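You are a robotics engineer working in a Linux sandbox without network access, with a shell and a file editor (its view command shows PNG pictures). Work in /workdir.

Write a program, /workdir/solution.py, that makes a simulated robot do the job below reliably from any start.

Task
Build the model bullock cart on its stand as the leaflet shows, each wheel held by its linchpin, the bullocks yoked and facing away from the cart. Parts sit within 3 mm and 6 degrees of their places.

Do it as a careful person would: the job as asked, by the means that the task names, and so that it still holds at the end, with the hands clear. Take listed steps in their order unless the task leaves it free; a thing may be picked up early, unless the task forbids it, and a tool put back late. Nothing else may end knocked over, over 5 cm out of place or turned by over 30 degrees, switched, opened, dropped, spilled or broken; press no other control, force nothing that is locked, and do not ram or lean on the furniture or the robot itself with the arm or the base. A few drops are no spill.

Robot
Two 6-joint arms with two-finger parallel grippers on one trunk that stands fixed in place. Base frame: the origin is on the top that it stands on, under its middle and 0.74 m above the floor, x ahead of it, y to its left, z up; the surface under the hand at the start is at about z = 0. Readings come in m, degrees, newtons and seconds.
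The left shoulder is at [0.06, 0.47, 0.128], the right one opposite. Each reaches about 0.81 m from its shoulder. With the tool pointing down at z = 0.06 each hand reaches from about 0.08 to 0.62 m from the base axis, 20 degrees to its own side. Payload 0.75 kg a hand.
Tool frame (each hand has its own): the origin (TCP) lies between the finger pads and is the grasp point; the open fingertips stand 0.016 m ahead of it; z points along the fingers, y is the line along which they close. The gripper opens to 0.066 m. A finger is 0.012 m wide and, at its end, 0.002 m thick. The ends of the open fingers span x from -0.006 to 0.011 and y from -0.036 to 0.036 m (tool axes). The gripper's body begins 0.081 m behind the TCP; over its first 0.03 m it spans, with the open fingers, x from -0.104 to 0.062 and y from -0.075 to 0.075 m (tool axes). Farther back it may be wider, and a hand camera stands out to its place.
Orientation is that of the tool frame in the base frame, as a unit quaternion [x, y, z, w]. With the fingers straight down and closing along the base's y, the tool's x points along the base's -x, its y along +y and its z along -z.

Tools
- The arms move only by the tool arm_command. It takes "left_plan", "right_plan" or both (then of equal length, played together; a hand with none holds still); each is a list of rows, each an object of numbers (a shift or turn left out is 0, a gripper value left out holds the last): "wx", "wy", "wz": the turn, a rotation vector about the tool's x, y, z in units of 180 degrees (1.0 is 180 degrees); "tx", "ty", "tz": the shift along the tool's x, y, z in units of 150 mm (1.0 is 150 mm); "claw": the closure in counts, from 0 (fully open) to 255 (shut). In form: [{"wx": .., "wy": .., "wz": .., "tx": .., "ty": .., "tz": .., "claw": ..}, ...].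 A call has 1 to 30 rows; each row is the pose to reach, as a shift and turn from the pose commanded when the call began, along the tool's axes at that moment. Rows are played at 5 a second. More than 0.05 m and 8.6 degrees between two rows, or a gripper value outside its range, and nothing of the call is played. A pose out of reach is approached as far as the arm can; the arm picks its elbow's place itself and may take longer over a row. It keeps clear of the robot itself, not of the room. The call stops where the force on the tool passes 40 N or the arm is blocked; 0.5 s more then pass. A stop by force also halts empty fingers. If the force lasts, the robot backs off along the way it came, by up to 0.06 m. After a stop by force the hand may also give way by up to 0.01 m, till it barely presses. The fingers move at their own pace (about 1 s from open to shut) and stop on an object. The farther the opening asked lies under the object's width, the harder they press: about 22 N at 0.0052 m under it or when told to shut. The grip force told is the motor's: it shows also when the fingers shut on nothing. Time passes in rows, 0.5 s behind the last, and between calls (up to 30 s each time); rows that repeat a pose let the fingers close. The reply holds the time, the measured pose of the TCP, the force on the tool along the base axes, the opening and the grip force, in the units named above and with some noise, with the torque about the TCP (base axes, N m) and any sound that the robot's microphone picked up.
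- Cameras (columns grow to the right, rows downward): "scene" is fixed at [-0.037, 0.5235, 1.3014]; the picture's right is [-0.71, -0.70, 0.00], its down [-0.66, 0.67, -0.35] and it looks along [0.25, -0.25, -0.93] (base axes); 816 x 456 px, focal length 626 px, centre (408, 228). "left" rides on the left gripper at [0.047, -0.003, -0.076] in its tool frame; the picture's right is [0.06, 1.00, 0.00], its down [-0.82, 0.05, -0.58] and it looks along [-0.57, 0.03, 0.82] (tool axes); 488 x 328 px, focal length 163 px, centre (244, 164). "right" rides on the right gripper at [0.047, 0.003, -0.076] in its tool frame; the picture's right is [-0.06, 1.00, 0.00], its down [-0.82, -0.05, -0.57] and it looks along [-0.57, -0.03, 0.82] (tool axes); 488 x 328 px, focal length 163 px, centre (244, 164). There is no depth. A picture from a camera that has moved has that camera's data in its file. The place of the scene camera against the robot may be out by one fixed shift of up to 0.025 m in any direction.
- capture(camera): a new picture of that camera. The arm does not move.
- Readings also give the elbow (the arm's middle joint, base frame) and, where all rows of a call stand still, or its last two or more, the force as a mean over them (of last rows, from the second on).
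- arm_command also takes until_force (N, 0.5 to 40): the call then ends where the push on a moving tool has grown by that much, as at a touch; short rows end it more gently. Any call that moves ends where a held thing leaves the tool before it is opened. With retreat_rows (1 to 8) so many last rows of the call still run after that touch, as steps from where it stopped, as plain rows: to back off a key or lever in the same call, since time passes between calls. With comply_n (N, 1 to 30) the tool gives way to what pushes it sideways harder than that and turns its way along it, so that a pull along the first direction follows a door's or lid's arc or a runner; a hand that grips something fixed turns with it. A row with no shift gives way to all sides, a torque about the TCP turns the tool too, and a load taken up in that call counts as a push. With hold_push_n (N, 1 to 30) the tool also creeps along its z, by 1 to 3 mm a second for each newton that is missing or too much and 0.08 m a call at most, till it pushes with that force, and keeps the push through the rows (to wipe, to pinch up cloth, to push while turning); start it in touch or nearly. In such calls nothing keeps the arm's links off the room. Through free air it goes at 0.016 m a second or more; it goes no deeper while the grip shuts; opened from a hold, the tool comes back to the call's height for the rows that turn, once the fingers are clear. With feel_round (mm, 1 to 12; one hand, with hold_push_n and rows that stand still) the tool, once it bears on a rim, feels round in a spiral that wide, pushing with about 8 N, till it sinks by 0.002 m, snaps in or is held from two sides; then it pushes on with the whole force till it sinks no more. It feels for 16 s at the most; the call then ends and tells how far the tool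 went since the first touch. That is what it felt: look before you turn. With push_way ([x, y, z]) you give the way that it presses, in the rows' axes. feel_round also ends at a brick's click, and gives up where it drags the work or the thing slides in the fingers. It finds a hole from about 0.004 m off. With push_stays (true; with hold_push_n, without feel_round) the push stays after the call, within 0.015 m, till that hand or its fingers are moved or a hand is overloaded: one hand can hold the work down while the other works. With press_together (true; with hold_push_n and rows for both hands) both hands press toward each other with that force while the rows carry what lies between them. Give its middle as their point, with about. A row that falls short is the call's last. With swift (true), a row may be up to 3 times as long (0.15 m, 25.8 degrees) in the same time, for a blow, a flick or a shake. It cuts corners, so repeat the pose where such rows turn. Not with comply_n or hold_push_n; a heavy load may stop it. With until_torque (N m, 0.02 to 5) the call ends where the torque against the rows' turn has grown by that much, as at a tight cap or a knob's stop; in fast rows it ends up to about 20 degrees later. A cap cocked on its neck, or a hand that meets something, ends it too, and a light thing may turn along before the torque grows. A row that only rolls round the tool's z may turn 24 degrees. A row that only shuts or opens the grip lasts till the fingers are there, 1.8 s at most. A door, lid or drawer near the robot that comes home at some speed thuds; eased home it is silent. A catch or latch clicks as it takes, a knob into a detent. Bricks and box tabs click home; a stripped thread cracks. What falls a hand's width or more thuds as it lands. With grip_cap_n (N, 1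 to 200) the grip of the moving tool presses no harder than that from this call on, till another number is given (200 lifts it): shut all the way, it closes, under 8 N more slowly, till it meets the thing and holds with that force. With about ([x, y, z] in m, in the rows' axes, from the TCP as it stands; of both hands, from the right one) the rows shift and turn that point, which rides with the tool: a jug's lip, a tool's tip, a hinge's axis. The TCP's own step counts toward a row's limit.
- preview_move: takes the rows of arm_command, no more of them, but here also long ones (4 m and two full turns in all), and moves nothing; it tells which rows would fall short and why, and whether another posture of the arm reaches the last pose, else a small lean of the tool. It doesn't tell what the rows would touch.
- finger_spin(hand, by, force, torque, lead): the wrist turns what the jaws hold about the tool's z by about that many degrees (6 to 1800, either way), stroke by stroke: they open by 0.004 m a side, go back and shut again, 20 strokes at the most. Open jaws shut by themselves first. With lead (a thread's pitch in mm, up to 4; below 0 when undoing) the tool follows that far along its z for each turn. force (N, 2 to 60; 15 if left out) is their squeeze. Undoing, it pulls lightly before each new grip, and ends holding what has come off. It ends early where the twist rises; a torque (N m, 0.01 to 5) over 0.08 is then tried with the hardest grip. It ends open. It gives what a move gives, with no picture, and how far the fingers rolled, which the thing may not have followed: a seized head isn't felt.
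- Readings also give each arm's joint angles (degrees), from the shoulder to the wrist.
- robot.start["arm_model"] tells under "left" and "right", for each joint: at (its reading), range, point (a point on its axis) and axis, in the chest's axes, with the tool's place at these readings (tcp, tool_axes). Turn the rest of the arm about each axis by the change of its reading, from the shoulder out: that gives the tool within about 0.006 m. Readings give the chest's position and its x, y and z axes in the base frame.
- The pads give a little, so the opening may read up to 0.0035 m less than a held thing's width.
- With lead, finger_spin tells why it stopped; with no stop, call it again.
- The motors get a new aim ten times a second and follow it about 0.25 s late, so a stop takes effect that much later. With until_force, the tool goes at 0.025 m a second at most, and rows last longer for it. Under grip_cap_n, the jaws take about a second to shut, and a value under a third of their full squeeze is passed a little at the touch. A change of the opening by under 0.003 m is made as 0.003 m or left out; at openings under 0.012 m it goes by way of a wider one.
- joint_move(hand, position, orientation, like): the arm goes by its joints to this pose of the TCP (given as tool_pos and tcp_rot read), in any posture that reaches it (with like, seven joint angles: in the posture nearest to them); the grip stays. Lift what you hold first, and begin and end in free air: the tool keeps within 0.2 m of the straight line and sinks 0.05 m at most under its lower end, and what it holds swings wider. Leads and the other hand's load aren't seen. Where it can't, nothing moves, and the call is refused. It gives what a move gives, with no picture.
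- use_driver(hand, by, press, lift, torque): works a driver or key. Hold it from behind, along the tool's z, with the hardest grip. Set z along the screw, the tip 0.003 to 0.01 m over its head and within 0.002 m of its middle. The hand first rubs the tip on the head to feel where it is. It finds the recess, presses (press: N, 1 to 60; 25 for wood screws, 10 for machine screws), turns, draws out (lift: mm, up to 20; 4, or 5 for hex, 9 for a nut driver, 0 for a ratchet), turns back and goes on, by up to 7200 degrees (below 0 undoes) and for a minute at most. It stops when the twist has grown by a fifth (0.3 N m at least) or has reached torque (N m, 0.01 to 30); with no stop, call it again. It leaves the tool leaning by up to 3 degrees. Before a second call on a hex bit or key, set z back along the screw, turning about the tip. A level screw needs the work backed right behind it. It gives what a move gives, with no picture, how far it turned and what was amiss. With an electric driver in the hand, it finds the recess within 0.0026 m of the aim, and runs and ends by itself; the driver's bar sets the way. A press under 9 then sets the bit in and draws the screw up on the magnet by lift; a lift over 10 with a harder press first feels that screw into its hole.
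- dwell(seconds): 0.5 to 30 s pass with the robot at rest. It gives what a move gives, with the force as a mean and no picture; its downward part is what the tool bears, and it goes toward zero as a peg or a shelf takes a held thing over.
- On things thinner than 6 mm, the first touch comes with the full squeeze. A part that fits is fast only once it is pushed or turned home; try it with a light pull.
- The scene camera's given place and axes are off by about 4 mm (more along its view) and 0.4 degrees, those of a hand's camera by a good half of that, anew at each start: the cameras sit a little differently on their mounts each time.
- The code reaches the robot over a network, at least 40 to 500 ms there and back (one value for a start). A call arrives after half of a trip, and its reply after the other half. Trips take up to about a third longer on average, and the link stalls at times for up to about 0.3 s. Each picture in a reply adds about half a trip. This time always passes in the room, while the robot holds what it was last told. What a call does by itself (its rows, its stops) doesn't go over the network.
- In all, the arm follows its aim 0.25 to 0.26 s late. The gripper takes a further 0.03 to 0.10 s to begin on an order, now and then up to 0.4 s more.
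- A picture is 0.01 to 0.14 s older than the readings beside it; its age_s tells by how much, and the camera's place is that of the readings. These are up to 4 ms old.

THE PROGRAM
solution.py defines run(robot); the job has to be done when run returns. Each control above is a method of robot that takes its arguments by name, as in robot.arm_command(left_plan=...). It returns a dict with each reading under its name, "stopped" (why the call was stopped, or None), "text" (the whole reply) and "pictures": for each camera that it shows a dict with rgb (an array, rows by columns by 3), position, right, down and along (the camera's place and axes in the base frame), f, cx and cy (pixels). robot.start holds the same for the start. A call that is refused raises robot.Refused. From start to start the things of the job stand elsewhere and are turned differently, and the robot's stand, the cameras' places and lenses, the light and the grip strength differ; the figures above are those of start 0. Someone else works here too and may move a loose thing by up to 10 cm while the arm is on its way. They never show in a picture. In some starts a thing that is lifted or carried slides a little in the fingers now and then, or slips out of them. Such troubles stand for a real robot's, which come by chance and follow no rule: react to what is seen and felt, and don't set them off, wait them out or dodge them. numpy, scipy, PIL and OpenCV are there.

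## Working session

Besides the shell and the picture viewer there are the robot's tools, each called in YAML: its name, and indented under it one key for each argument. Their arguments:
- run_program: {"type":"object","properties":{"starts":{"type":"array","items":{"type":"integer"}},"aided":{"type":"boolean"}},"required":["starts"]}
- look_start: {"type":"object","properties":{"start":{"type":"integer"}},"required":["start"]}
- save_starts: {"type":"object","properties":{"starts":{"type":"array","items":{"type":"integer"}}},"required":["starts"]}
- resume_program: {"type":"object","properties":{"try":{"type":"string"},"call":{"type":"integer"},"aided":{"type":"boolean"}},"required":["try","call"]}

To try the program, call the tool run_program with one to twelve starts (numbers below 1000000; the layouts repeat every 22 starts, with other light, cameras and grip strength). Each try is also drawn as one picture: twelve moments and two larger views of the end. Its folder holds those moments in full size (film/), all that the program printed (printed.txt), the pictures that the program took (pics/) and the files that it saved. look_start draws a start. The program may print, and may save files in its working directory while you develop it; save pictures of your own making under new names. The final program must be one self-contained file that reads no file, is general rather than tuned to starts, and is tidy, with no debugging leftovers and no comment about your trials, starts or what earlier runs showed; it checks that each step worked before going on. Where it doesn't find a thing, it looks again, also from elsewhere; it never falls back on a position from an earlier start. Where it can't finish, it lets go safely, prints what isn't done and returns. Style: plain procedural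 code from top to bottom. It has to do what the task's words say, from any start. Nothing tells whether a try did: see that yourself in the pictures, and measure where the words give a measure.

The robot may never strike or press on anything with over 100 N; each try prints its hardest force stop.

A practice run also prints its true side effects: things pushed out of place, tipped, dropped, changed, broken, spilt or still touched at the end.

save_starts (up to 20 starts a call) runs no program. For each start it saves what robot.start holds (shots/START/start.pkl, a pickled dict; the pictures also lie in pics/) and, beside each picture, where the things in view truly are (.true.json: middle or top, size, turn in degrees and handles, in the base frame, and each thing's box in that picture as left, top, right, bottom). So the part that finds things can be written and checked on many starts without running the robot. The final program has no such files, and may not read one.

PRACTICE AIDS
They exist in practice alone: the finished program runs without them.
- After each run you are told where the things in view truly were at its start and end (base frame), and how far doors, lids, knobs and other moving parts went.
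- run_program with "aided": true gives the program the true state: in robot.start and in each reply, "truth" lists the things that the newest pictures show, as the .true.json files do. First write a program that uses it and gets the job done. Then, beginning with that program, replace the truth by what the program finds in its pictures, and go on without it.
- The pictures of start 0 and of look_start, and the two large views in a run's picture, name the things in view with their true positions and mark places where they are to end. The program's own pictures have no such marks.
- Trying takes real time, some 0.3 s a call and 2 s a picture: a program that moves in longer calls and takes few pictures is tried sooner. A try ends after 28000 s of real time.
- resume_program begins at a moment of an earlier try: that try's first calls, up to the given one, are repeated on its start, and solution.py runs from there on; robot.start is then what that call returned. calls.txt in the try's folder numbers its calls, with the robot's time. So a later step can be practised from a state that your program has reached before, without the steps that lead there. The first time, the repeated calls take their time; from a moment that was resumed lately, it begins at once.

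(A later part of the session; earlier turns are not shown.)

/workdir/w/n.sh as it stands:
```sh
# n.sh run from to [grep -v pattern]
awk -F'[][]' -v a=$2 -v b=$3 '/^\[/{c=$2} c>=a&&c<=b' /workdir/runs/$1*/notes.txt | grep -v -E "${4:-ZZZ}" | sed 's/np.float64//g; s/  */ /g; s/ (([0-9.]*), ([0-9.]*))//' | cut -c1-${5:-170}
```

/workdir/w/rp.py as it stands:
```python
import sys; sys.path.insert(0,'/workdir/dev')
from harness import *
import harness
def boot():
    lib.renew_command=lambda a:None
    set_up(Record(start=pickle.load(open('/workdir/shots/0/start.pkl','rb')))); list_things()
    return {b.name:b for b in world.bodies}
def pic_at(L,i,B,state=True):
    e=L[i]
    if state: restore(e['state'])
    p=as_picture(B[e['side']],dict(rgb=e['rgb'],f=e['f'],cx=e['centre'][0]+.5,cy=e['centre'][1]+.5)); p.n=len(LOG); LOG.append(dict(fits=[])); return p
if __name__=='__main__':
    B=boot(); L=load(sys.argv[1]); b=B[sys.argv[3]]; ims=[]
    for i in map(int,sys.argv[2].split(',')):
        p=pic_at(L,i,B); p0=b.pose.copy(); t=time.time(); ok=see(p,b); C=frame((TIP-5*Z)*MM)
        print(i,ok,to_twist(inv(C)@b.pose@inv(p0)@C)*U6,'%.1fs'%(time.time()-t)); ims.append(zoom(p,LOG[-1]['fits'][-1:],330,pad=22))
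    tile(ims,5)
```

View /workdir/w/a.png

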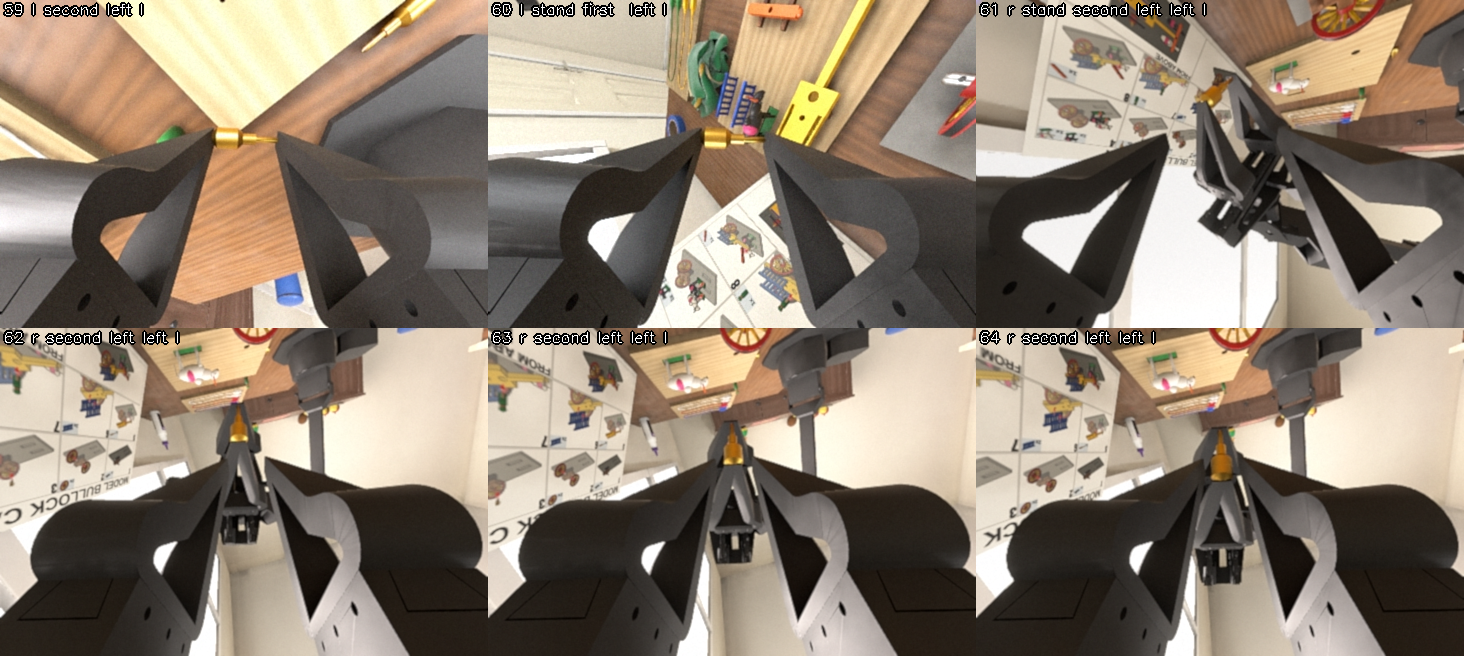

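```bash
cd /workdir; cat w/mv.py | head -20; python3 w/mv.py 027_start1 | cut -c1-140 | grep -v "linchpin\|cart wheel " | head -40; sh w/n.sh 027_start1 126 156 "pic|views" 200
```

```text
# mv.py run [names]: when did things truly move
import sys; sys.path.insert(0,'/workdir/w')
from rp import *
L=load(sys.argv[1]); last={}
for i,e in enumerate(L):
    for t in e['truth'] or []:
        if any(k in t['name'] for k in (sys.argv[2:] or ['board','stand','leaflet'])):
            v=(t['centre'],t.get('yaw'),t.get('tilt'))
            if t['name'] not in last or norm(np.subtract(v[0],last[t['name']][0]))>.0005 or v[1:]!=last[t['name']][1:]: print(i,e['call'],t['name'],v); last[t['name']]=v
0 4 cart stand ([0.306, 0.19, 0.04], -95.0, 0)
0 4 cart body board ([0.329, -0.057, 0.011], -94.0, 0)
0 4 cart leaflet ([0.603, 0.222, 0.133], -92.0, 0)
29 70 narrow lead board ([0.355, -0.455, 0.007], -90.0, 0)
117 315 cart stand ([0.288, 0.164, 0.04], -105.0, 0)
124 337 cart body board ([0.323, -0.072, 0.011], -96.0, 0)
125 339 cart leaflet ([0.654, 0.041, 0.133], -90.0, 0)
[126] inspected True [1. 0.86 0.57] 0.42
[126] CHECKPOINT 126 right wheel done real 549
[129] plan left linchpin left 22 rank 0 19 2.42 9.93 2 [-0. -0.01 -1. ]
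[133] settle 0 1.14 [ 0.23 -0.09 -0.15 -0.22 0.04 -0.16] [ 1. 1. 1. 1. -1. 0.]
[135] !! arm_command None t: 246.0 left hand out of reach, approached as far as the arm can: row 7 (row 7: the arm would meet the robot's body; short by 0.005 m and 0.0 degrees) left joints allow a tu
[137] the left arm was stopped near its goal
[137] CHECKPOINT 137 left linchpin real 567
[140] plan left linchpin left 22 rank 0 15 3.41 10.93 2 [-0.01 -0.04 -1. ]
[144] settle 0 0.70 [ 0.24 0.21 0.04 -0.14 -0.29 0.45] [ 1. 1. 1. -1. -1. 1.]
[146] !! arm_command None t: 261.4 left hand out of reach, approached as far as the arm can: row 8 (row 8: the arm would meet the robot's body; short by 0.004 m and 0.0 degrees) left joints allow a tu
[148] the left arm was stopped near its goal
[148] CHECKPOINT 148 left linchpin real 576
[151] plan left linchpin left 22 rank 0 12 3.66 11.18 2 [-0.05 0.02 -1. ]
[155] settle 0 0.43 [-0.08 -0.22 0.03 0.15 0.1 -0.08] [ 0. 1. 1. 1. -1. 0.]
[126] entered [0.21 0.92 0.17] hand [ 0.28 -0.16 0.89 0.1 -0.43 0.14]
[131] released True [0.17 0.96 0.25] 0.26
[131] CHECKPOINT 131 right wheel done real 552
[136] plan left linchpin left 11 rank 0 149 3.03 5.89 2 [-0.08 -0.26 -0.96]
[140] settle 0 0.58 [ 0.08 -0.12 0.11 -0.22 -0.23 0.27] [ 0. 1. 1. -1. -1. 1.]
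[142] settle 0 0.89 [ 0.03 -0.04 -0.1 0.2 0.32 -0.2 ] [ 1. 1. 1. -1. -1. 1.]
[143] settle 1 0.24 [ 0.01 -0.03 0.06 -0. -0.03 0.09] [ 0. 1. 1. -1. -1. 1.]
[144] at grip [-0.16 -0.12 0.11 -0.89 0.31 -0.18]
[145] gap 10.70 11.50
[147] SLID left linchpin [-0.56 0.47 1.6 -4.35 -3.62 11.99] [-0.25 -0.04 0.97]
[147] lifted [ -0.36 1.62 -1.08 3.44 3.83 -12.21] 10.70
[147] CHECKPOINT 147 left linchpin real 576
[147] seat left 2.60 [-0.3 -0.92 -0.27]
[152] shown 1 0.65
[154] shown 2 0.50
[156] shown 3 0.39
[127] entered [22.91 0.93 0.63] hand [-0.39 22.86 -0.81 -0.17 0.04 -0.6 ]
[130] entered [0.17 0.38 0.39] hand [-0.39 0.1 0.13 -0.18 0.05 -0.35]
[135] released True [-0.08 0.36 0.84] 0.44
[135] CHECKPOINT 135 right wheel done real 516
[141] plan left linchpin left 18 rank 0 28 2.74 8.51 2 [ 0.14 0.22 -0.97]
[145] settle 0 0.26 [-0.28 0.12 -0.05 0.12 0.18 -0.29] [ 1. 1. 1. 1. -1. -1.]
[147] settle 0 0.70 [ 0.13 0.09 0.01 0.14 -0.22 -0.07] [ 1. 1. 1. 1. -1. -1.]
[148] settle 1 0.89 [ 0.27 -0.2 0.02 0.03 0.03 -0.03] [ 1. 1. 1. 1. -1. -1.]
[149] settle 2 0.60 [ 0.04 0.24 -0.08 0.12 -0.08 -0.14] [ 1. 1. 1. 1. -1. -1.]
[151] settle 0 0.73 [-0.02 -0.27 0.04 -0.09 0.21 0.24] [ 1. 1. 1. 1. -1. -1.]
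[152] settle 1 4.29 [-0.28 -0.22 -0.65 0.05 0.6 -0.22] [ 0. 1. 1. 1. -1. -1.]
[153] settle 2 3.53 [-0.17 -0.69 -0.29 -0.53 0.25 0.75] [ 1. 1. 1. 1. -1. -1.]
[154] something is in the way of the left hand
[154] CHECKPOINT 154 left linchpin real 542
```

```bash
cd /workdir; cat > w/n.sh <<'E'
# n.sh run from to [grep -v pattern]
D=/workdir/runs/$1; [ -d $D ] || D=$(ls -d /workdir/runs/$1* | tail -1)
awk -F'[][]' -v a=$2 -v b=$3 '/^\[/{c=$2} c>=a&&c<=b' $D/notes.txt | grep -v -E "${4:-ZZZ}" | sed 's/np.float64//g; s/  */ /g; s/ (([0-9.]*), ([0-9.]*))//' | cut -c1-${5:-170}
E
sh w/n.sh 027_start1 156 345 "pic|views|settle|CHECK|aim|shown" 150
```

```text
[158] at grip [-0.3 -0.42 0.4 0.25 -0.13 -1.01]
[159] gap 35.70 37.00
[161] lifted [-0.27 0.24 0.64 0.84 -0.09 -1.47] 35.70
[161] held inf 7.70 21 13
[172] at grip [ 0.27 0.48 0.61 -0.09 -0.18 0.18]
[173] gap 4.80 5.50
[177] passed [ 0.3 0.12 1.09 -0.18 0.68 0.14] 4.80
[177] held inf 4.62 2 18
[192] at grip [ 0.41 -0.41 0.44 0.16 0.05 -0.13]
[193] gap 10.40 11.50
[197] passed [-0.08 0.04 1.19 0.39 1.97 -0.07] 10.40
[197] seat left 2.97 [ 0.02 0.29 -0.96]
[226] entered [11.35 0.82 0.09] hand [ 2.11 0.73 -11.17 -0.13 0.04 0.18]
[226] miss left linchpin 11.35
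[249] entered [8.13 0.47 0.33] hand [ 2.61 -0.19 -7.71 0.23 0.06 0.4 ]
[251] entered [-0.54 0.35 0.13] hand [-0.09 0.41 0.53 0.09 -0.09 -0. ]
[255] released True [0.13 2.22 3.55] 2.13
[257] inspected True [-0.91 2.13 4.1 ] 1.06
[259] inspected True [-0.99 2.12 4.17] 0.87
[261] inspected True [-1.02 2.12 4.24] 0.79
[263] inspected True [-1.35 2.17 4.68] 0.53
[263] nudge 0 0.53 [ 0. -0.5 -0.87] False
[266] lean [-2.53 0.21 -0.37] 0.31 TRUE 8 [0.367, 0.125, 0.068]
[277] caged [1.47 0.6 1.18] 12.50
[279] lean [ 2.75 0.27 -0.55] 0.32 TRUE 8 [0.364, 0.125, 0.068]
[290] caged [-1.24 -0.86 1.44] 12.50
[292] lean [-0.38 0.25 -0.32] 0.31 TRUE 2 [0.366, 0.125, 0.068]
[296] plan right linchpin left 2 rank 0 86 0.65 2.64 0 [-0.25 -0.05 -0.97]
[305] at grip [ 0.45 -0.22 -0.67 -0.01 0.11 0.08]
[306] gap 11.60 11.50
[308] SLID right linchpin [-1.77 -0.22 -8.76 -0.5 6.15 -0.48] [-0.27 0.01 0.96]
[308] lifted [ 3.37 0.14 8.42 0.58 -5.92 0.68] 10.70
[308] held inf inf 0 0
[308] no way to seat the right linchpin
[308] held inf inf 0 0
[308] no way to seat the right linchpin
[308] held inf inf 0 0
[308] no way to seat the right linchpin
[313] looking for right linchpin
[313] identify right linchpin False [] 
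[315] identify right linchpin False [1.59] [402.48 492.79 27.27]
[317] identify right linchpin True [2.06 1.59] [403.32 491.68 20.26]
[319] plan right linchpin left 2 rank 0 87 0.70 2.69 0 [-0.19 -0.17 -0.97]
[328] at grip [ 0.27 -0.2 0.71 0.31 -0.1 0.62]
[329] gap 10.80 11.50
[331] lifted [-1.82 0.12 0.46 -0.05 4.07 0.82] 10.70
[331] looking for second board
[331] identify second board False [] 
[331] identify second board False [] 
[331] identify second board False [] 
[331] identify second board False [] 
[331] identify second board False [] 
[331] identify second board False [] 
[331] identify second board False [] 
[331] identify second board False [] 
[332] !! arm_command stopped in row 3 (left hand): the held thing left the tool; the commanded pose is now the measured one t: 642.6 left joints allow
[333] identify second board False [] 
[337] identify second board False [1.9] [454.74 351.83 7.01]
[337] identify second board False [1.9] [454.74 351.83 7.01]
[337] identify second board False [1.9] [454.74 351.83 7.01]
[337] identify second board False [1.9] [454.74 351.83 7.01]
[337] identify second board False [1.9] [454.74 351.83 7.01]
[337] identify second board False [1.9] [454.74 351.83 7.01]
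[339] identify second board True [1.9 1.46] [454.8 351.44 7.03]
[341] seat left 2.33 [-0. -0.33 -0.95]
[344] the right linchpin has slipped out of the fingers
[344] looking for right linchpin
[344] identify right linchpin False [] 
```

View /workdir/runs/027_start1/film.png

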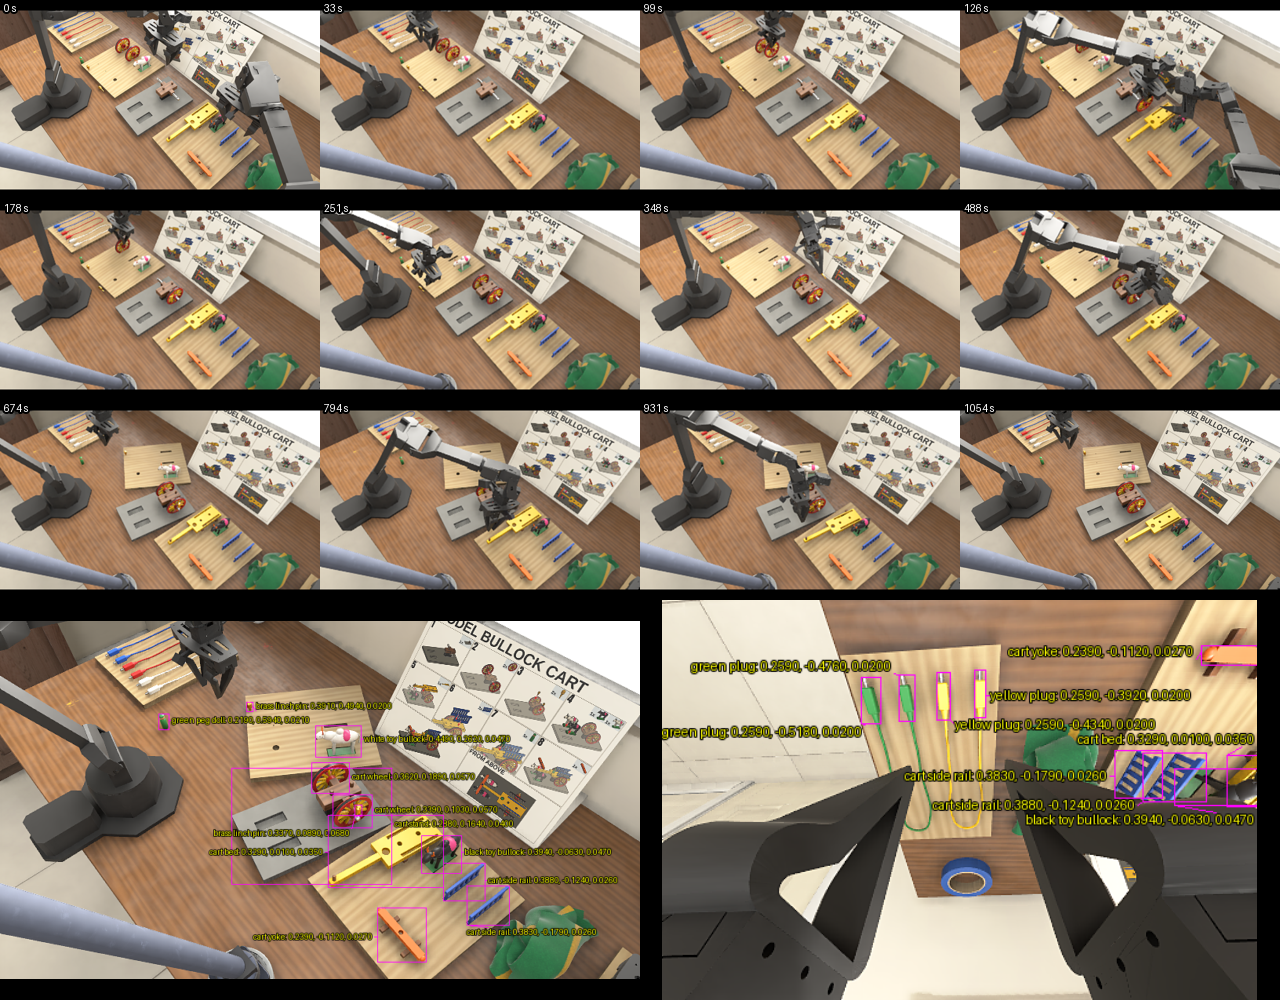

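```bash
cd /workdir; wc -l src/*.py; cat src/p1_geometry.py
```

```text
  196 src/p1_geometry.py
  117 src/p2_shapes.py
  255 src/p3_edges.py
  140 src/p4_filter.py
  280 src/p5_motion.py
  205 src/p6_looking.py
  221 src/p6x_search.py
  273 src/p7_planning.py
  245 src/p8_actions.py
   70 src/p8x_pins.py
   81 src/p9_job.py
 2083 total
import itertools
from contextlib import suppress
from functools import lru_cache
from types import SimpleNamespace

import cv2
import numpy as np
from numpy.linalg import inv, norm
from scipy.spatial import cKDTree
from scipy.spatial.transform import Rotation


class Record(SimpleNamespace):
    """Named values. A record equals only itself."""
    __eq__, __ne__, __hash__ = object.__eq__, object.__ne__, object.__hash__


# ---------------------------------------------------------------- poses

MM, DEG = 1e-3, np.pi / 180
X, Y, Z = np.eye(3)


def frame(place=(0, 0, 0), axes=np.eye(3)):
    pose = np.eye(4)
    pose[:3, :3], pose[:3, 3] = axes, place
    return pose


def turn(axis, angle):
    return frame(axes=cv2.Rodrigues(np.asarray(axis, float) * angle)[0])


def from_twist(twist):
    return frame(twist[:3], cv2.Rodrigues(np.array(twist[3:], float))[0])


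def to_twist(pose):
    return np.r_[pose[:3, 3], Rotation.from_matrix(pose[:3, :3]).as_rotvec()]


def adjoint(pose):
    """Carries a twist from the pose's own axes into its parent's."""
    out = np.kron(np.eye(2), pose[:3, :3])
    out[:3, 3:] = np.cross(pose[:3, 3], pose[:3, :3].T).T
    return out


def apply(pose, points):
    return np.asarray(points) @ pose[:3, :3].T + pose[:3, 3]


def unit(vector):
    return vector / (norm(vector, axis=-1, keepdims=True) + 1e-12)


def spread(mm, degrees):
    """The covariance of a twist with these standard deviations."""
    return np.diag(np.r_[np.broadcast_to(mm, 3) * MM, np.broadcast_to(degrees, 3) * DEG] ** 2)


# ---------------------------------------------------------------- arm kinematics

SHOULDER = {"left": np.array([0.06, 0.47, 0.128]), "right": np.array([0.06, -0.47, 0.128])}
UPPER_ARM, FOREARM, HAND_LENGTH = np.array([0.06, 0, 0.3]), 0.3, 0.1997
FLANGE = turn(Y, np.pi / 2)[:3, :3]


def linkage(side, q):
    """The tool's pose, and a point on and the direction of each joint's axis."""
    axes, directions = np.eye(3), []
    points = [SHOULDER[side]]
    links = (0 * X, UPPER_ARM, FOREARM * X, 0 * X, 0 * X, HAND_LENGTH * X)
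    for angle, axis, link in zip(q, (Z, Y, Y, X, Y, X), links):
        directions.append(axes @ axis)
        axes = axes @ cv2.Rodrigues(axis * angle)[0]
        points.append(points[-1] + axes @ link)
    return frame(points[-1], axes @ FLANGE), np.array(points[:-1]), np.array(directions)


def tool_at(side, q):
    return linkage(side, q)[0]


def jacobian(side, q):
    """The tool's twist, in its own axes, for a turn of each joint."""
    tool, points, directions = linkage(side, q)
    axes = tool[:3, :3]
    return np.hstack([np.cross(directions, tool[:3, 3] - points) @ axes, directions @ axes]).T


def joints_at(side, tool):
    """Elbow-up joint angles for one tool pose or an array of them."""
    tx, ty, tz, place = (tool[..., :3, k] for k in range(4))
    wrist = place - HAND_LENGTH * tz - SHOULDER[side]
    far, upper = norm(wrist, axis=-1), norm(UPPER_ARM)
    rise = np.arcsin(wrist[..., 2] / far)
    at_shoulder = np.arccos(np.clip((upper**2 + far**2 - FOREARM**2) / (2 * upper * far), -1, 1))
    at_wrist = np.arccos(np.clip((FOREARM**2 + far**2 - upper**2) / (2 * FOREARM * far), -1, 1))
    waist, pitch = np.arctan2(wrist[..., 1], wrist[..., 0]), at_wrist - rise
    shoulder = np.arctan2(UPPER_ARM[2], UPPER_ARM[0]) - rise - at_shoulder
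    along = np.stack([np.cos(waist) * np.cos(pitch), np.sin(waist) * np.cos(pitch), -np.sin(pitch)], -1)
    across = np.stack([-np.sin(waist), np.cos(waist), 0 * waist], -1)
    roll = np.arctan2((across * tz).sum(-1), (np.cross(across, along) * tz).sum(-1))
    bend = np.arccos(np.clip((along * tz).sum(-1), -1, 1))
    spin = np.arctan2((along * ty).sum(-1), -(along * tx).sum(-1))
    return np.stack([waist, shoulder, pitch - shoulder, roll, bend, spin], -1)


# ---------------------------------------------------------------- convex solids
# A solid is given, in millimetres, as a stack of rings with equally many corners.


def box(x0, x1, y0, y1, z0, z1):
    return np.array([[(x0, y0, z), (x1, y0, z), (x1, y1, z), (x0, y1, z)] for z in (z0, z1)], float)


def lathe(outline, at=(0, 0, 0), axis=2, corners=20):
    """A round solid from (radius, height) pairs."""
    a = np.arange(corners) * 2 * np.pi / corners
    rings = np.array([np.c_[r * np.cos(a), r * np.sin(a), np.full(corners, h)] for r, h in outline])
    return np.roll(rings, axis + 1, -1) + at


def egg(at, radii, pitch=0):
    a = np.linspace(0.2, np.pi - 0.2, 8)
    ball = lathe(zip(np.sin(a), -np.cos(a)), axis=0, corners=14)
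    return apply(turn(Y, pitch * DEG), ball * radii) + at


def rod(start, end, start_radius, end_radius):
    way = np.subtract(end, start)
    axes = Rotation.align_vectors([way], [Z])[0].as_matrix()
    return apply(frame(start, axes), lathe([(start_radius, 0), (end_radius, norm(way))], corners=8))


def convex(rings):
    """The planes of a solid, and its edges with the normals of the faces at either side."""
    here = np.asarray(rings, float) * MM
    beside = np.roll(here, -1, 1)
    count, corners = here.shape[:2]
    middle = here.mean((0, 1))
    normals = np.vstack([np.cross(beside[1:] - here[:-1], here[1:] - beside[:-1]).reshape(-1, 3),
                         np.cross(here, beside).sum(1)[[0, -1]]])
    on_face = np.vstack([(here[1:] + here[:-1] + beside[1:] + beside[:-1]).reshape(-1, 3) / 4,
                         here.mean(1)[[0, -1]]])
    normals = unit(normals) * np.sign(((on_face - middle) * normals).sum(1))[:, None]
    sides = np.arange((count - 1) * corners).reshape(-1, corners)
    faces = np.vstack([np.full(corners, sides.size), sides, np.full(corners, sides.size + 1)])
    return Record(rings=here, normals=normals, offsets=(normals * on_face).sum(1),
                  middle=middle, radius=norm(here - middle, axis=2).max(),
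                  starts=np.vstack([here.reshape(-1, 3), here[:-1].reshape(-1, 3)]),
                  ends=np.vstack([beside.reshape(-1, 3), here[1:].reshape(-1, 3)]),
                  face_a=normals[np.r_[faces[:-1].ravel(), sides.ravel()]],
                  face_b=normals[np.r_[faces[1:].ravel(), np.roll(sides, 1, 1).ravel()]])


def surface_points(rings, spacing):
    """Points that cover the surface of a solid."""
    ends = [np.broadcast_to(rings[k].mean(0), rings[:1].shape) for k in (0, -1)]
    grid = np.vstack([ends[0], rings, ends[1]])
    grid = np.hstack([grid, grid[:, :1]])
    for _ in range(2):
        steps = np.ceil(norm(np.diff(grid, axis=0), axis=2).max(1) / spacing).astype(int)
        strips = [np.linspace(a, b, n, endpoint=False) for a, b, n in zip(grid, grid[1:], steps)]
        grid = np.vstack(strips + [grid[-1:]]).swapaxes(0, 1)
    points = grid.reshape(-1, 3)
    return points[np.unique(np.round(points / spacing * 1.3), axis=0, return_index=True)[1]]


SMOOTH, CREASE, MOUTH = range(3)


def shape(*pieces):
    """A rigid shape from (paint, rings, holes...) pieces. One without paint only blocks the view."""
    solids, edges = [], []
    for paint, rings, *holes in pieces:
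        solid = convex(rings)
        solid.paint, solid.holes = paint, [convex(hole) for hole in holes]
        solids.append(solid)
        for body in ([solid] + solid.holes if paint else []):
            faces = np.array([body.face_a, body.face_b])
            kind = np.where(faces.prod(0).sum(1) < 0.6, CREASE, SMOOTH)
            on_surface = ((body.starts + body.ends) / 2 @ solid.normals.T - solid.offsets).max(1) > -0.05 * MM
            if body is not solid:
                kind[:] = MOUTH
                faces *= np.where(abs(faces @ body.normals[-1]) > 0.9, 1, -1)[..., None]
            columns = body.starts, body.ends, *faces, kind, np.full(len(kind), paint)
            edges.append([column[on_surface] for column in columns])
    starts, ends, face_a, face_b, kind, paint = map(np.concatenate, zip(*edges))
    middles, radii = np.array([s.middle for s in solids]), np.array([s.radius for s in solids])
    corners = np.vstack([s.rings.reshape(-1, 3) for s in solids])
    middle = (corners.min(0) + corners.max(0)) / 2
    return Record(solids=solids, middles=middles, radii=radii, corners=corners, middle=middle,
                  radius=norm(corners - middle, axis=1).max(), starts=starts, ends=ends,
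                  face_a=face_a, face_b=face_b, kind=kind, paint=paint)
```

```bash
cd /workdir; cat src/p5_motion.py
```

```text
# ---------------------------------------------------------------- room and reach

# The robot's trunk stops each waist at the side where it stands.
LIMITS = {"left": np.array([[-75, -95, -58, -165, 14, -170], [150, 64, 84, 165, 121, 170]]) * DEG,
          "right": np.array([[-150, -95, -58, -165, 14, -170], [75, 64, 84, 165, 121, 170]]) * DEG}
ROOMY, CLUTTER = 25 * MM, 60 * MM


def strain(arm, tools):
    """A cost for each tool pose that grows near the arm's limits and is infinite beyond them."""
    q = joints_at(arm.side, tools) - arm.offsets
    spare = np.minimum(q - LIMITS[arm.side][0], LIMITS[arm.side][1] - q)
    cost = 0.6 * np.exp(-np.maximum(spare, 0) / (8 * DEG)).sum(-1) + 0.15 * q[..., 3] ** 2
    return np.where((spare < 0).any(-1), np.inf, cost)


def moved(pose, cover):
    return np.c_[apply(pose, cover[:, :3]), cover[:, 3]]


def link_balls(side, q):
    """Balls along the upper arm and the forearm."""
    points = linkage(side, q)[1]
    middles = np.vstack([np.linspace(points[1], points[2], 9)[3:], np.linspace(points[2], points[4], 9)])
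    return np.c_[middles, np.full(len(middles), 38 * MM)]


def load_balls(arm, gap=None):
    """Balls that cover the hand and what it holds, in the tool's frame."""
    hand = hand_balls(arm.gap if gap is None else gap)
    return np.vstack([hand, moved(arm.held.pose, arm.held.cover)]) if arm.held else hand


def obstacles(but=None, arm=None):
    """The things that no hand holds, the arms' bases and an arm with its next poses, as points and as slabs."""
    covers = [moved(place_of(body), body.cover) for body in world.things
              if body.known and body is not but and body.parent not in world.arms and body.form is not BOARD]
    covers += [moved(frame(shoulder * (1, 1, 0)), BASE_BALLS) for shoulder in SHOULDER.values()]
    points = [cover[:, :3] for cover in covers]
    if arm:
        links = link_balls(arm.side, arm.joints + arm.offsets)
        shell = surface_points(egg((0, 0, 0), (38, 38, 38)), 15) * MM
        points.append((links[:, None, :3] + shell).reshape(-1, 3))
        points += [apply(tool, load_balls(arm)[:, :3]) for tool in [place_of(arm)] + arm.bound_for]
    return Record(tree=cKDTree(np.vstack(points), balanced_tree=False, compact_nodes=False),
                  slabs=[(inv(place_of(mark)), mark.form.solids[0]) for mark in world.landmarks if mark.known])


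def clearances(scene, poses, cover, floor=0.0, clutter=-1.0):
    """How far, up to ROOMY, some balls are at each pose from the obstacles, a floor and clutter beside the boards."""
    points = cover[:, :3] @ poses[..., :3, :3].swapaxes(-1, -2) + poses[..., None, :3, 3]
    apart = scene.tree.query(points, distance_upper_bound=ROOMY + cover[:, 3].max())[0]
    for inward, slab in scene.slabs:
        apart = np.minimum(apart, (apply(inward, points) @ slab.normals.T - slab.offsets).max(-1))
    beside = (points[..., 1] < world.span[0]) | (points[..., 1] > world.span[1])
    height = points[..., 2] - np.where(beside, max(floor, clutter), floor)
    return np.minimum(np.minimum(apart, height) - cover[:, 3], ROOMY)


def room(scene, poses, cover, floor=0.0):
    """The least clearance at each pose for a move that need not go near anything."""
    return clearances(scene, poses, cover, max(floor, world.floor), CLUTTER).min(-1)


# ---------------------------------------------------------------- moving an arm
# A soft joint droops under its load and trails its command by some slack. It stops at the same
# place again only if it arrives the same way, so fine moves end with a run-up of the joints.

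RUN_UP = np.array([1.0, 2.0, 1.6, 1.8, 1.8, 1.8]) * DEG
MOST_LAG = 0.9 * DEG
SHOULDER_ONLY = np.eye(6)[1]
FULL_GAP = 66 * MM


class Setback(Exception):
    """A step that did not work out and may be tried again."""


class Defeat(Exception):
    """Something that keeps the job from being finished."""


def softness(arm, q):
    """Each joint's droop and slack in this posture, from the levers of the hand and the elbow."""
    tool, points, directions = linkage(arm.side, q)
    levers = (np.cross(apply(tool, -0.12 * Z) - points, -Z) * directions).sum(1)
    elbow = np.cross(points[2] - points[1], -Z) @ directions[1]
    droop = levers * (0, 1.97, 1.46, 5.3, 2.4, 0) + 1.04 * elbow * SHOULDER_ONLY
    slack = abs(levers) * (0, 1.72, 0.2, 1.2, 0.4, 0) + (0.125, 0.01, 0.34, 0.134, 0.19, 0.18)
    return droop * DEG, slack * DEG


def take_readings(reply):
    for arm in world.arms:
        axes = Rotation.from_quat(reply[arm.side + "_tcp_rot"]).as_matrix()
        joints = joints_at(arm.side, frame(reply[arm.side + "_tool_pos"], axes))
        if abs(joints - arm.joints).max() > 0:
            set_joints(arm, joints)
        arm.gap = max(reply[arm.side + "_finger_gap"], 0)
        arm.form = hand_shape(arm.gap)


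def plan_for(arm, path, gap):
    """The argument that takes an arm through some commanded joint angles."""
    back = inv(tool_at(arm.side, arm.command))
    claw = {} if gap is None else {"claw": int(np.clip(round(255 * (1 - gap / FULL_GAP)), 0, 255))}
    twists = [to_twist(back @ tool_at(arm.side, q)) / np.repeat([0.15, np.pi], 3) for q in path]
    return {arm.side + "_plan": [dict(zip(("tx", "ty", "tz", "wx", "wy", "wz"), t.tolist()), **claw) for t in twists]}


def play(arm, corners, gap=None, **options):
    """Commands a row, or more for a long step, for each set of joint angles. Tells whether all were played."""
    path = [q for a, b in zip([arm.command, *corners], corners) for q in steps_between(arm, a, b, 0.04, 7.7 * DEG)]
    for first in range(0, len(path), 30):
        piece = path[first:first + 30]
        try:
            reply = world.robot.arm_command(**plan_for(arm, piece, gap), **options)
        except world.robot.Refused:
            return False
        take_readings(reply)
        arm.command = piece[-1]
        if reply["stopped"] or "out of reach" in reply["text"]:
            renew_command(arm)
            return False
    return True


def renew_command(arm):
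    """Commands the arm anew, in absolute terms, to about where it is."""
    arm.command = command_for(arm, arm.joints)
    tool = tool_at(arm.side, arm.command)
    with suppress(world.robot.Refused):
        take_readings(world.robot.joint_move(hand=arm.side, position=tool[:3, 3].tolist(),
                                             orientation=Rotation.from_matrix(tool[:3, :3]).as_quat().tolist()))


def readings_for(arm, tool):
    """The joint readings at which the tool truly has this pose."""
    return joints_at(arm.side, tool @ inv(arm.pose)) - arm.offsets


def command_for(arm, readings, ways=0):
    """The command at which the joints stop at these readings when they arrive in these directions."""
    droop, slack = softness(arm, np.reshape(readings, (-1, 6))[-1])
    return readings - droop - arm.lag.mean(0) + ways * (slack + (arm.lag[1] - arm.lag[0]) / 2)


def allowed(arm, tool, gap):
    """Asks the robot whether it would let the hand have this pose."""
    path = [command_for(arm, readings_for(arm, tool))]
    return "no clear posture" not in world.robot.preview_move(**plan_for(arm, path, gap))["text"]


def set_gap(arm, gap, rows=4, **options):
    """Works the fingers, with the arm no longer pushing in any direction."""
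    play(arm, [command_for(arm, arm.joints)] * rows, gap, **options)


def tools_along(arm, path):
    return np.array([tool_at(arm.side, q + arm.offsets) for q in path])


def steps_between(arm, start, end, length, angle):
    """Joint angles from start (left out) to end, in tool steps of about this length and angle at most."""
    tools = tools_along(arm, np.linspace(start, end, 9))
    steps = np.array([to_twist(inv(a) @ b) for a, b in zip(tools, tools[1:])])
    count = 8 * max(norm(steps[:, :3], axis=1).max() / length, norm(steps[:, 3:], axis=1).max() / angle)
    return list(np.linspace(start, end, int(count) + 2)[1:])


def route_is_clear(arm, scene, corners):
    """Whether a path keeps clear; near its ends it may be as tight as they are."""
    if np.isinf(strain(arm, tools_along(arm, corners[1:]))).any():
        return False
    path = corners[:1] + [q for a, b in zip(corners, corners[1:]) for q in steps_between(arm, a, b, 0.015, 5 * DEG)]
    tools, cover = tools_along(arm, path), load_balls(arm)
    from_ends = norm(tools[:, None, :3, 3] - tools[[0, -1], :3, 3], axis=2)
    for floors in ((), (world.floor, CLUTTER)):
        clear = clearances(scene, tools, cover, *floors).min(-1)
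        if (clear < np.minimum((clear[[0, -1]] - 3 * MM + 0.15 * from_ends).min(1), 18 * MM)).any():
            return False
    return room(scene, frame(), np.vstack([link_balls(arm.side, q + arm.offsets) for q in path[1::3]])) > 0


def travel(arm, tool):
    """Goes to a pose round the obstacles, to within the joints' slack."""
    scene, chance = obstacles(arm=arm.other), world.chance
    here, goal = place_of(arm), readings_for(arm, tool)
    for attempt in range(60):
        corners = [arm.joints]
        for end in (here, tool)[:2 * (attempt > 0)]:
            aside = chance.normal(size=3) * 0.03 * (attempt > 8) - end[:3, 2] * 0.04 * (attempt % 2 == 0)
            corners.append(readings_for(arm, frame(aside + Z * 0.018 * (attempt % 9 + 1)) @ end))
        if attempt > 20:
            corners.insert(2, readings_for(arm, arm.home) + chance.normal(size=6) * 0.15)
        corners = corners[:1] + list(np.clip(corners[1:] + [goal], *(LIMITS[arm.side] + [[1e-4], [-1e-4]])))
        if route_is_clear(arm, scene, corners[:-1] + [goal]):
            break
    else:
        raise Setback("no clear way for the %s arm" % arm.side)
    arm.lag = arm.lag * np.exp(-abs(goal - arm.joints).max() / (25 * DEG))
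    path = [arm.command]
    for corner in corners[1:]:
        path += steps_between(arm, path[-1], command_for(arm, corner), 0.03 if arm.held else 0.04, 7.5 * DEG)
        path.append(path[-1])
    if not play(arm, path[1:]):
        raise Setback("the %s arm was stopped on its way" % arm.side)


def park(arm):
    if norm(place_of(arm)[:3, 3] - arm.home[:3, 3]) > 0.03:
        travel(arm, arm.home)
        renew_command(arm)


def travel_to_any(arm, tools):
    for tool in tools:
        with suppress(Setback):
            travel(arm, tool)
            return True
    return False


def line_between(arm, start, end, step=5 * MM):
    """Joint readings along a straight line of tool poses. Joints that would hardly turn are kept still."""
    twist = to_twist(inv(start) @ end)
    parts = np.linspace(0, 1, int(max(norm(twist[:3]) / step, norm(twist[3:]) / (3 * DEG))) + 2)
    line = np.array([readings_for(arm, start @ from_twist(twist * part)) for part in parts])
    return np.where(np.ptp(line, axis=0) < 0.12 * DEG, line[-1], line)


def follow(arm, line):
    """Moves along a line of readings, taking up the slack of each joint just before it is to turn."""
    ways = np.sign(np.diff(line, axis=0))
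    commands = list(command_for(arm, line, np.vstack([ways, ways[-1]])))
    return play(arm, commands + commands[-1:])


def shift(arm, way):
    """Moves the hand straight by a short way in the base frame."""
    here = place_of(arm)
    return follow(arm, line_between(arm, here, frame(way) @ here))


def dip(arm, tool):
    """The turn of the shoulder alone that lowers the tool by a millimetre."""
    return SHOULDER_ONLY * MM / norm((tool[:3, 3] - SHOULDER[arm.side])[:2])


def off_line(arm, line, points, along, joints=None):
    """How far some points of the hand are from the end of a line, with a weight for the way along it."""
    joints = arm.joints if joints is None else joints
    here, before, end = (apply(tool_at(arm.side, q), points) for q in (joints, line[-2], line[-1]))
    way = unit(end - before)
    return norm(here - end - (1 - along) * way * ((here - end) * way).sum(1, keepdims=True), axis=1).max()


def settle(arm, line, points, along, tolerance, rounds=8):
    """Runs up along a line of readings, and again, until some points of the hand end within the tolerance."""
    still, slack = np.ptp(line, axis=0) == 0, softness(arm, line[-1])[1]
    ways = np.where(still, 1, np.sign(line[-1] - line[-2]))
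    for attempt in range(rounds):
        shares = [off_line(arm, line, points, along, line[-1] + error) for error in np.diag(arm.joints - line[-1])]
        again = ~still | (np.array(shares) > 0.4 * tolerance)
        aims = command_for(arm, line, ways)
        aims[2:] -= 0.7 * slack * still
        path = steps_between(arm, arm.command, aims[0] - ways * 2 * slack, 0.015, 6 * DEG)
        path += [aims[0] - ways * RUN_UP * part for part in (1, 1, 0.5)] + list(aims) + [aims[-1]]
        if not play(arm, np.where(again, path, arm.command)):
            raise Setback("the %s arm was stopped near its goal" % arm.side)
        error = np.clip(arm.joints - line[-1], -1.5 * DEG, 1.5 * DEG) * again
        arm.lag = arm.lag + error / (1 + 0.7 * attempt) * np.where([ways > 0, ways < 0], 1, 0.7)
        arm.lag = np.clip(arm.lag, -MOST_LAG, MOST_LAG)
        note("settle", attempt, off_line(arm, line, points, along) / MM, (arm.joints - line[-1]) / DEG, ways * again)
        if off_line(arm, line, points, along) < tolerance * (1 + 0.12 * attempt):
            break
        if attempt > 1 and off_line(arm, line, points, along) > 3.5 * MM:
            raise Setback("something is in the way of the %s hand" % arm.side)
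```

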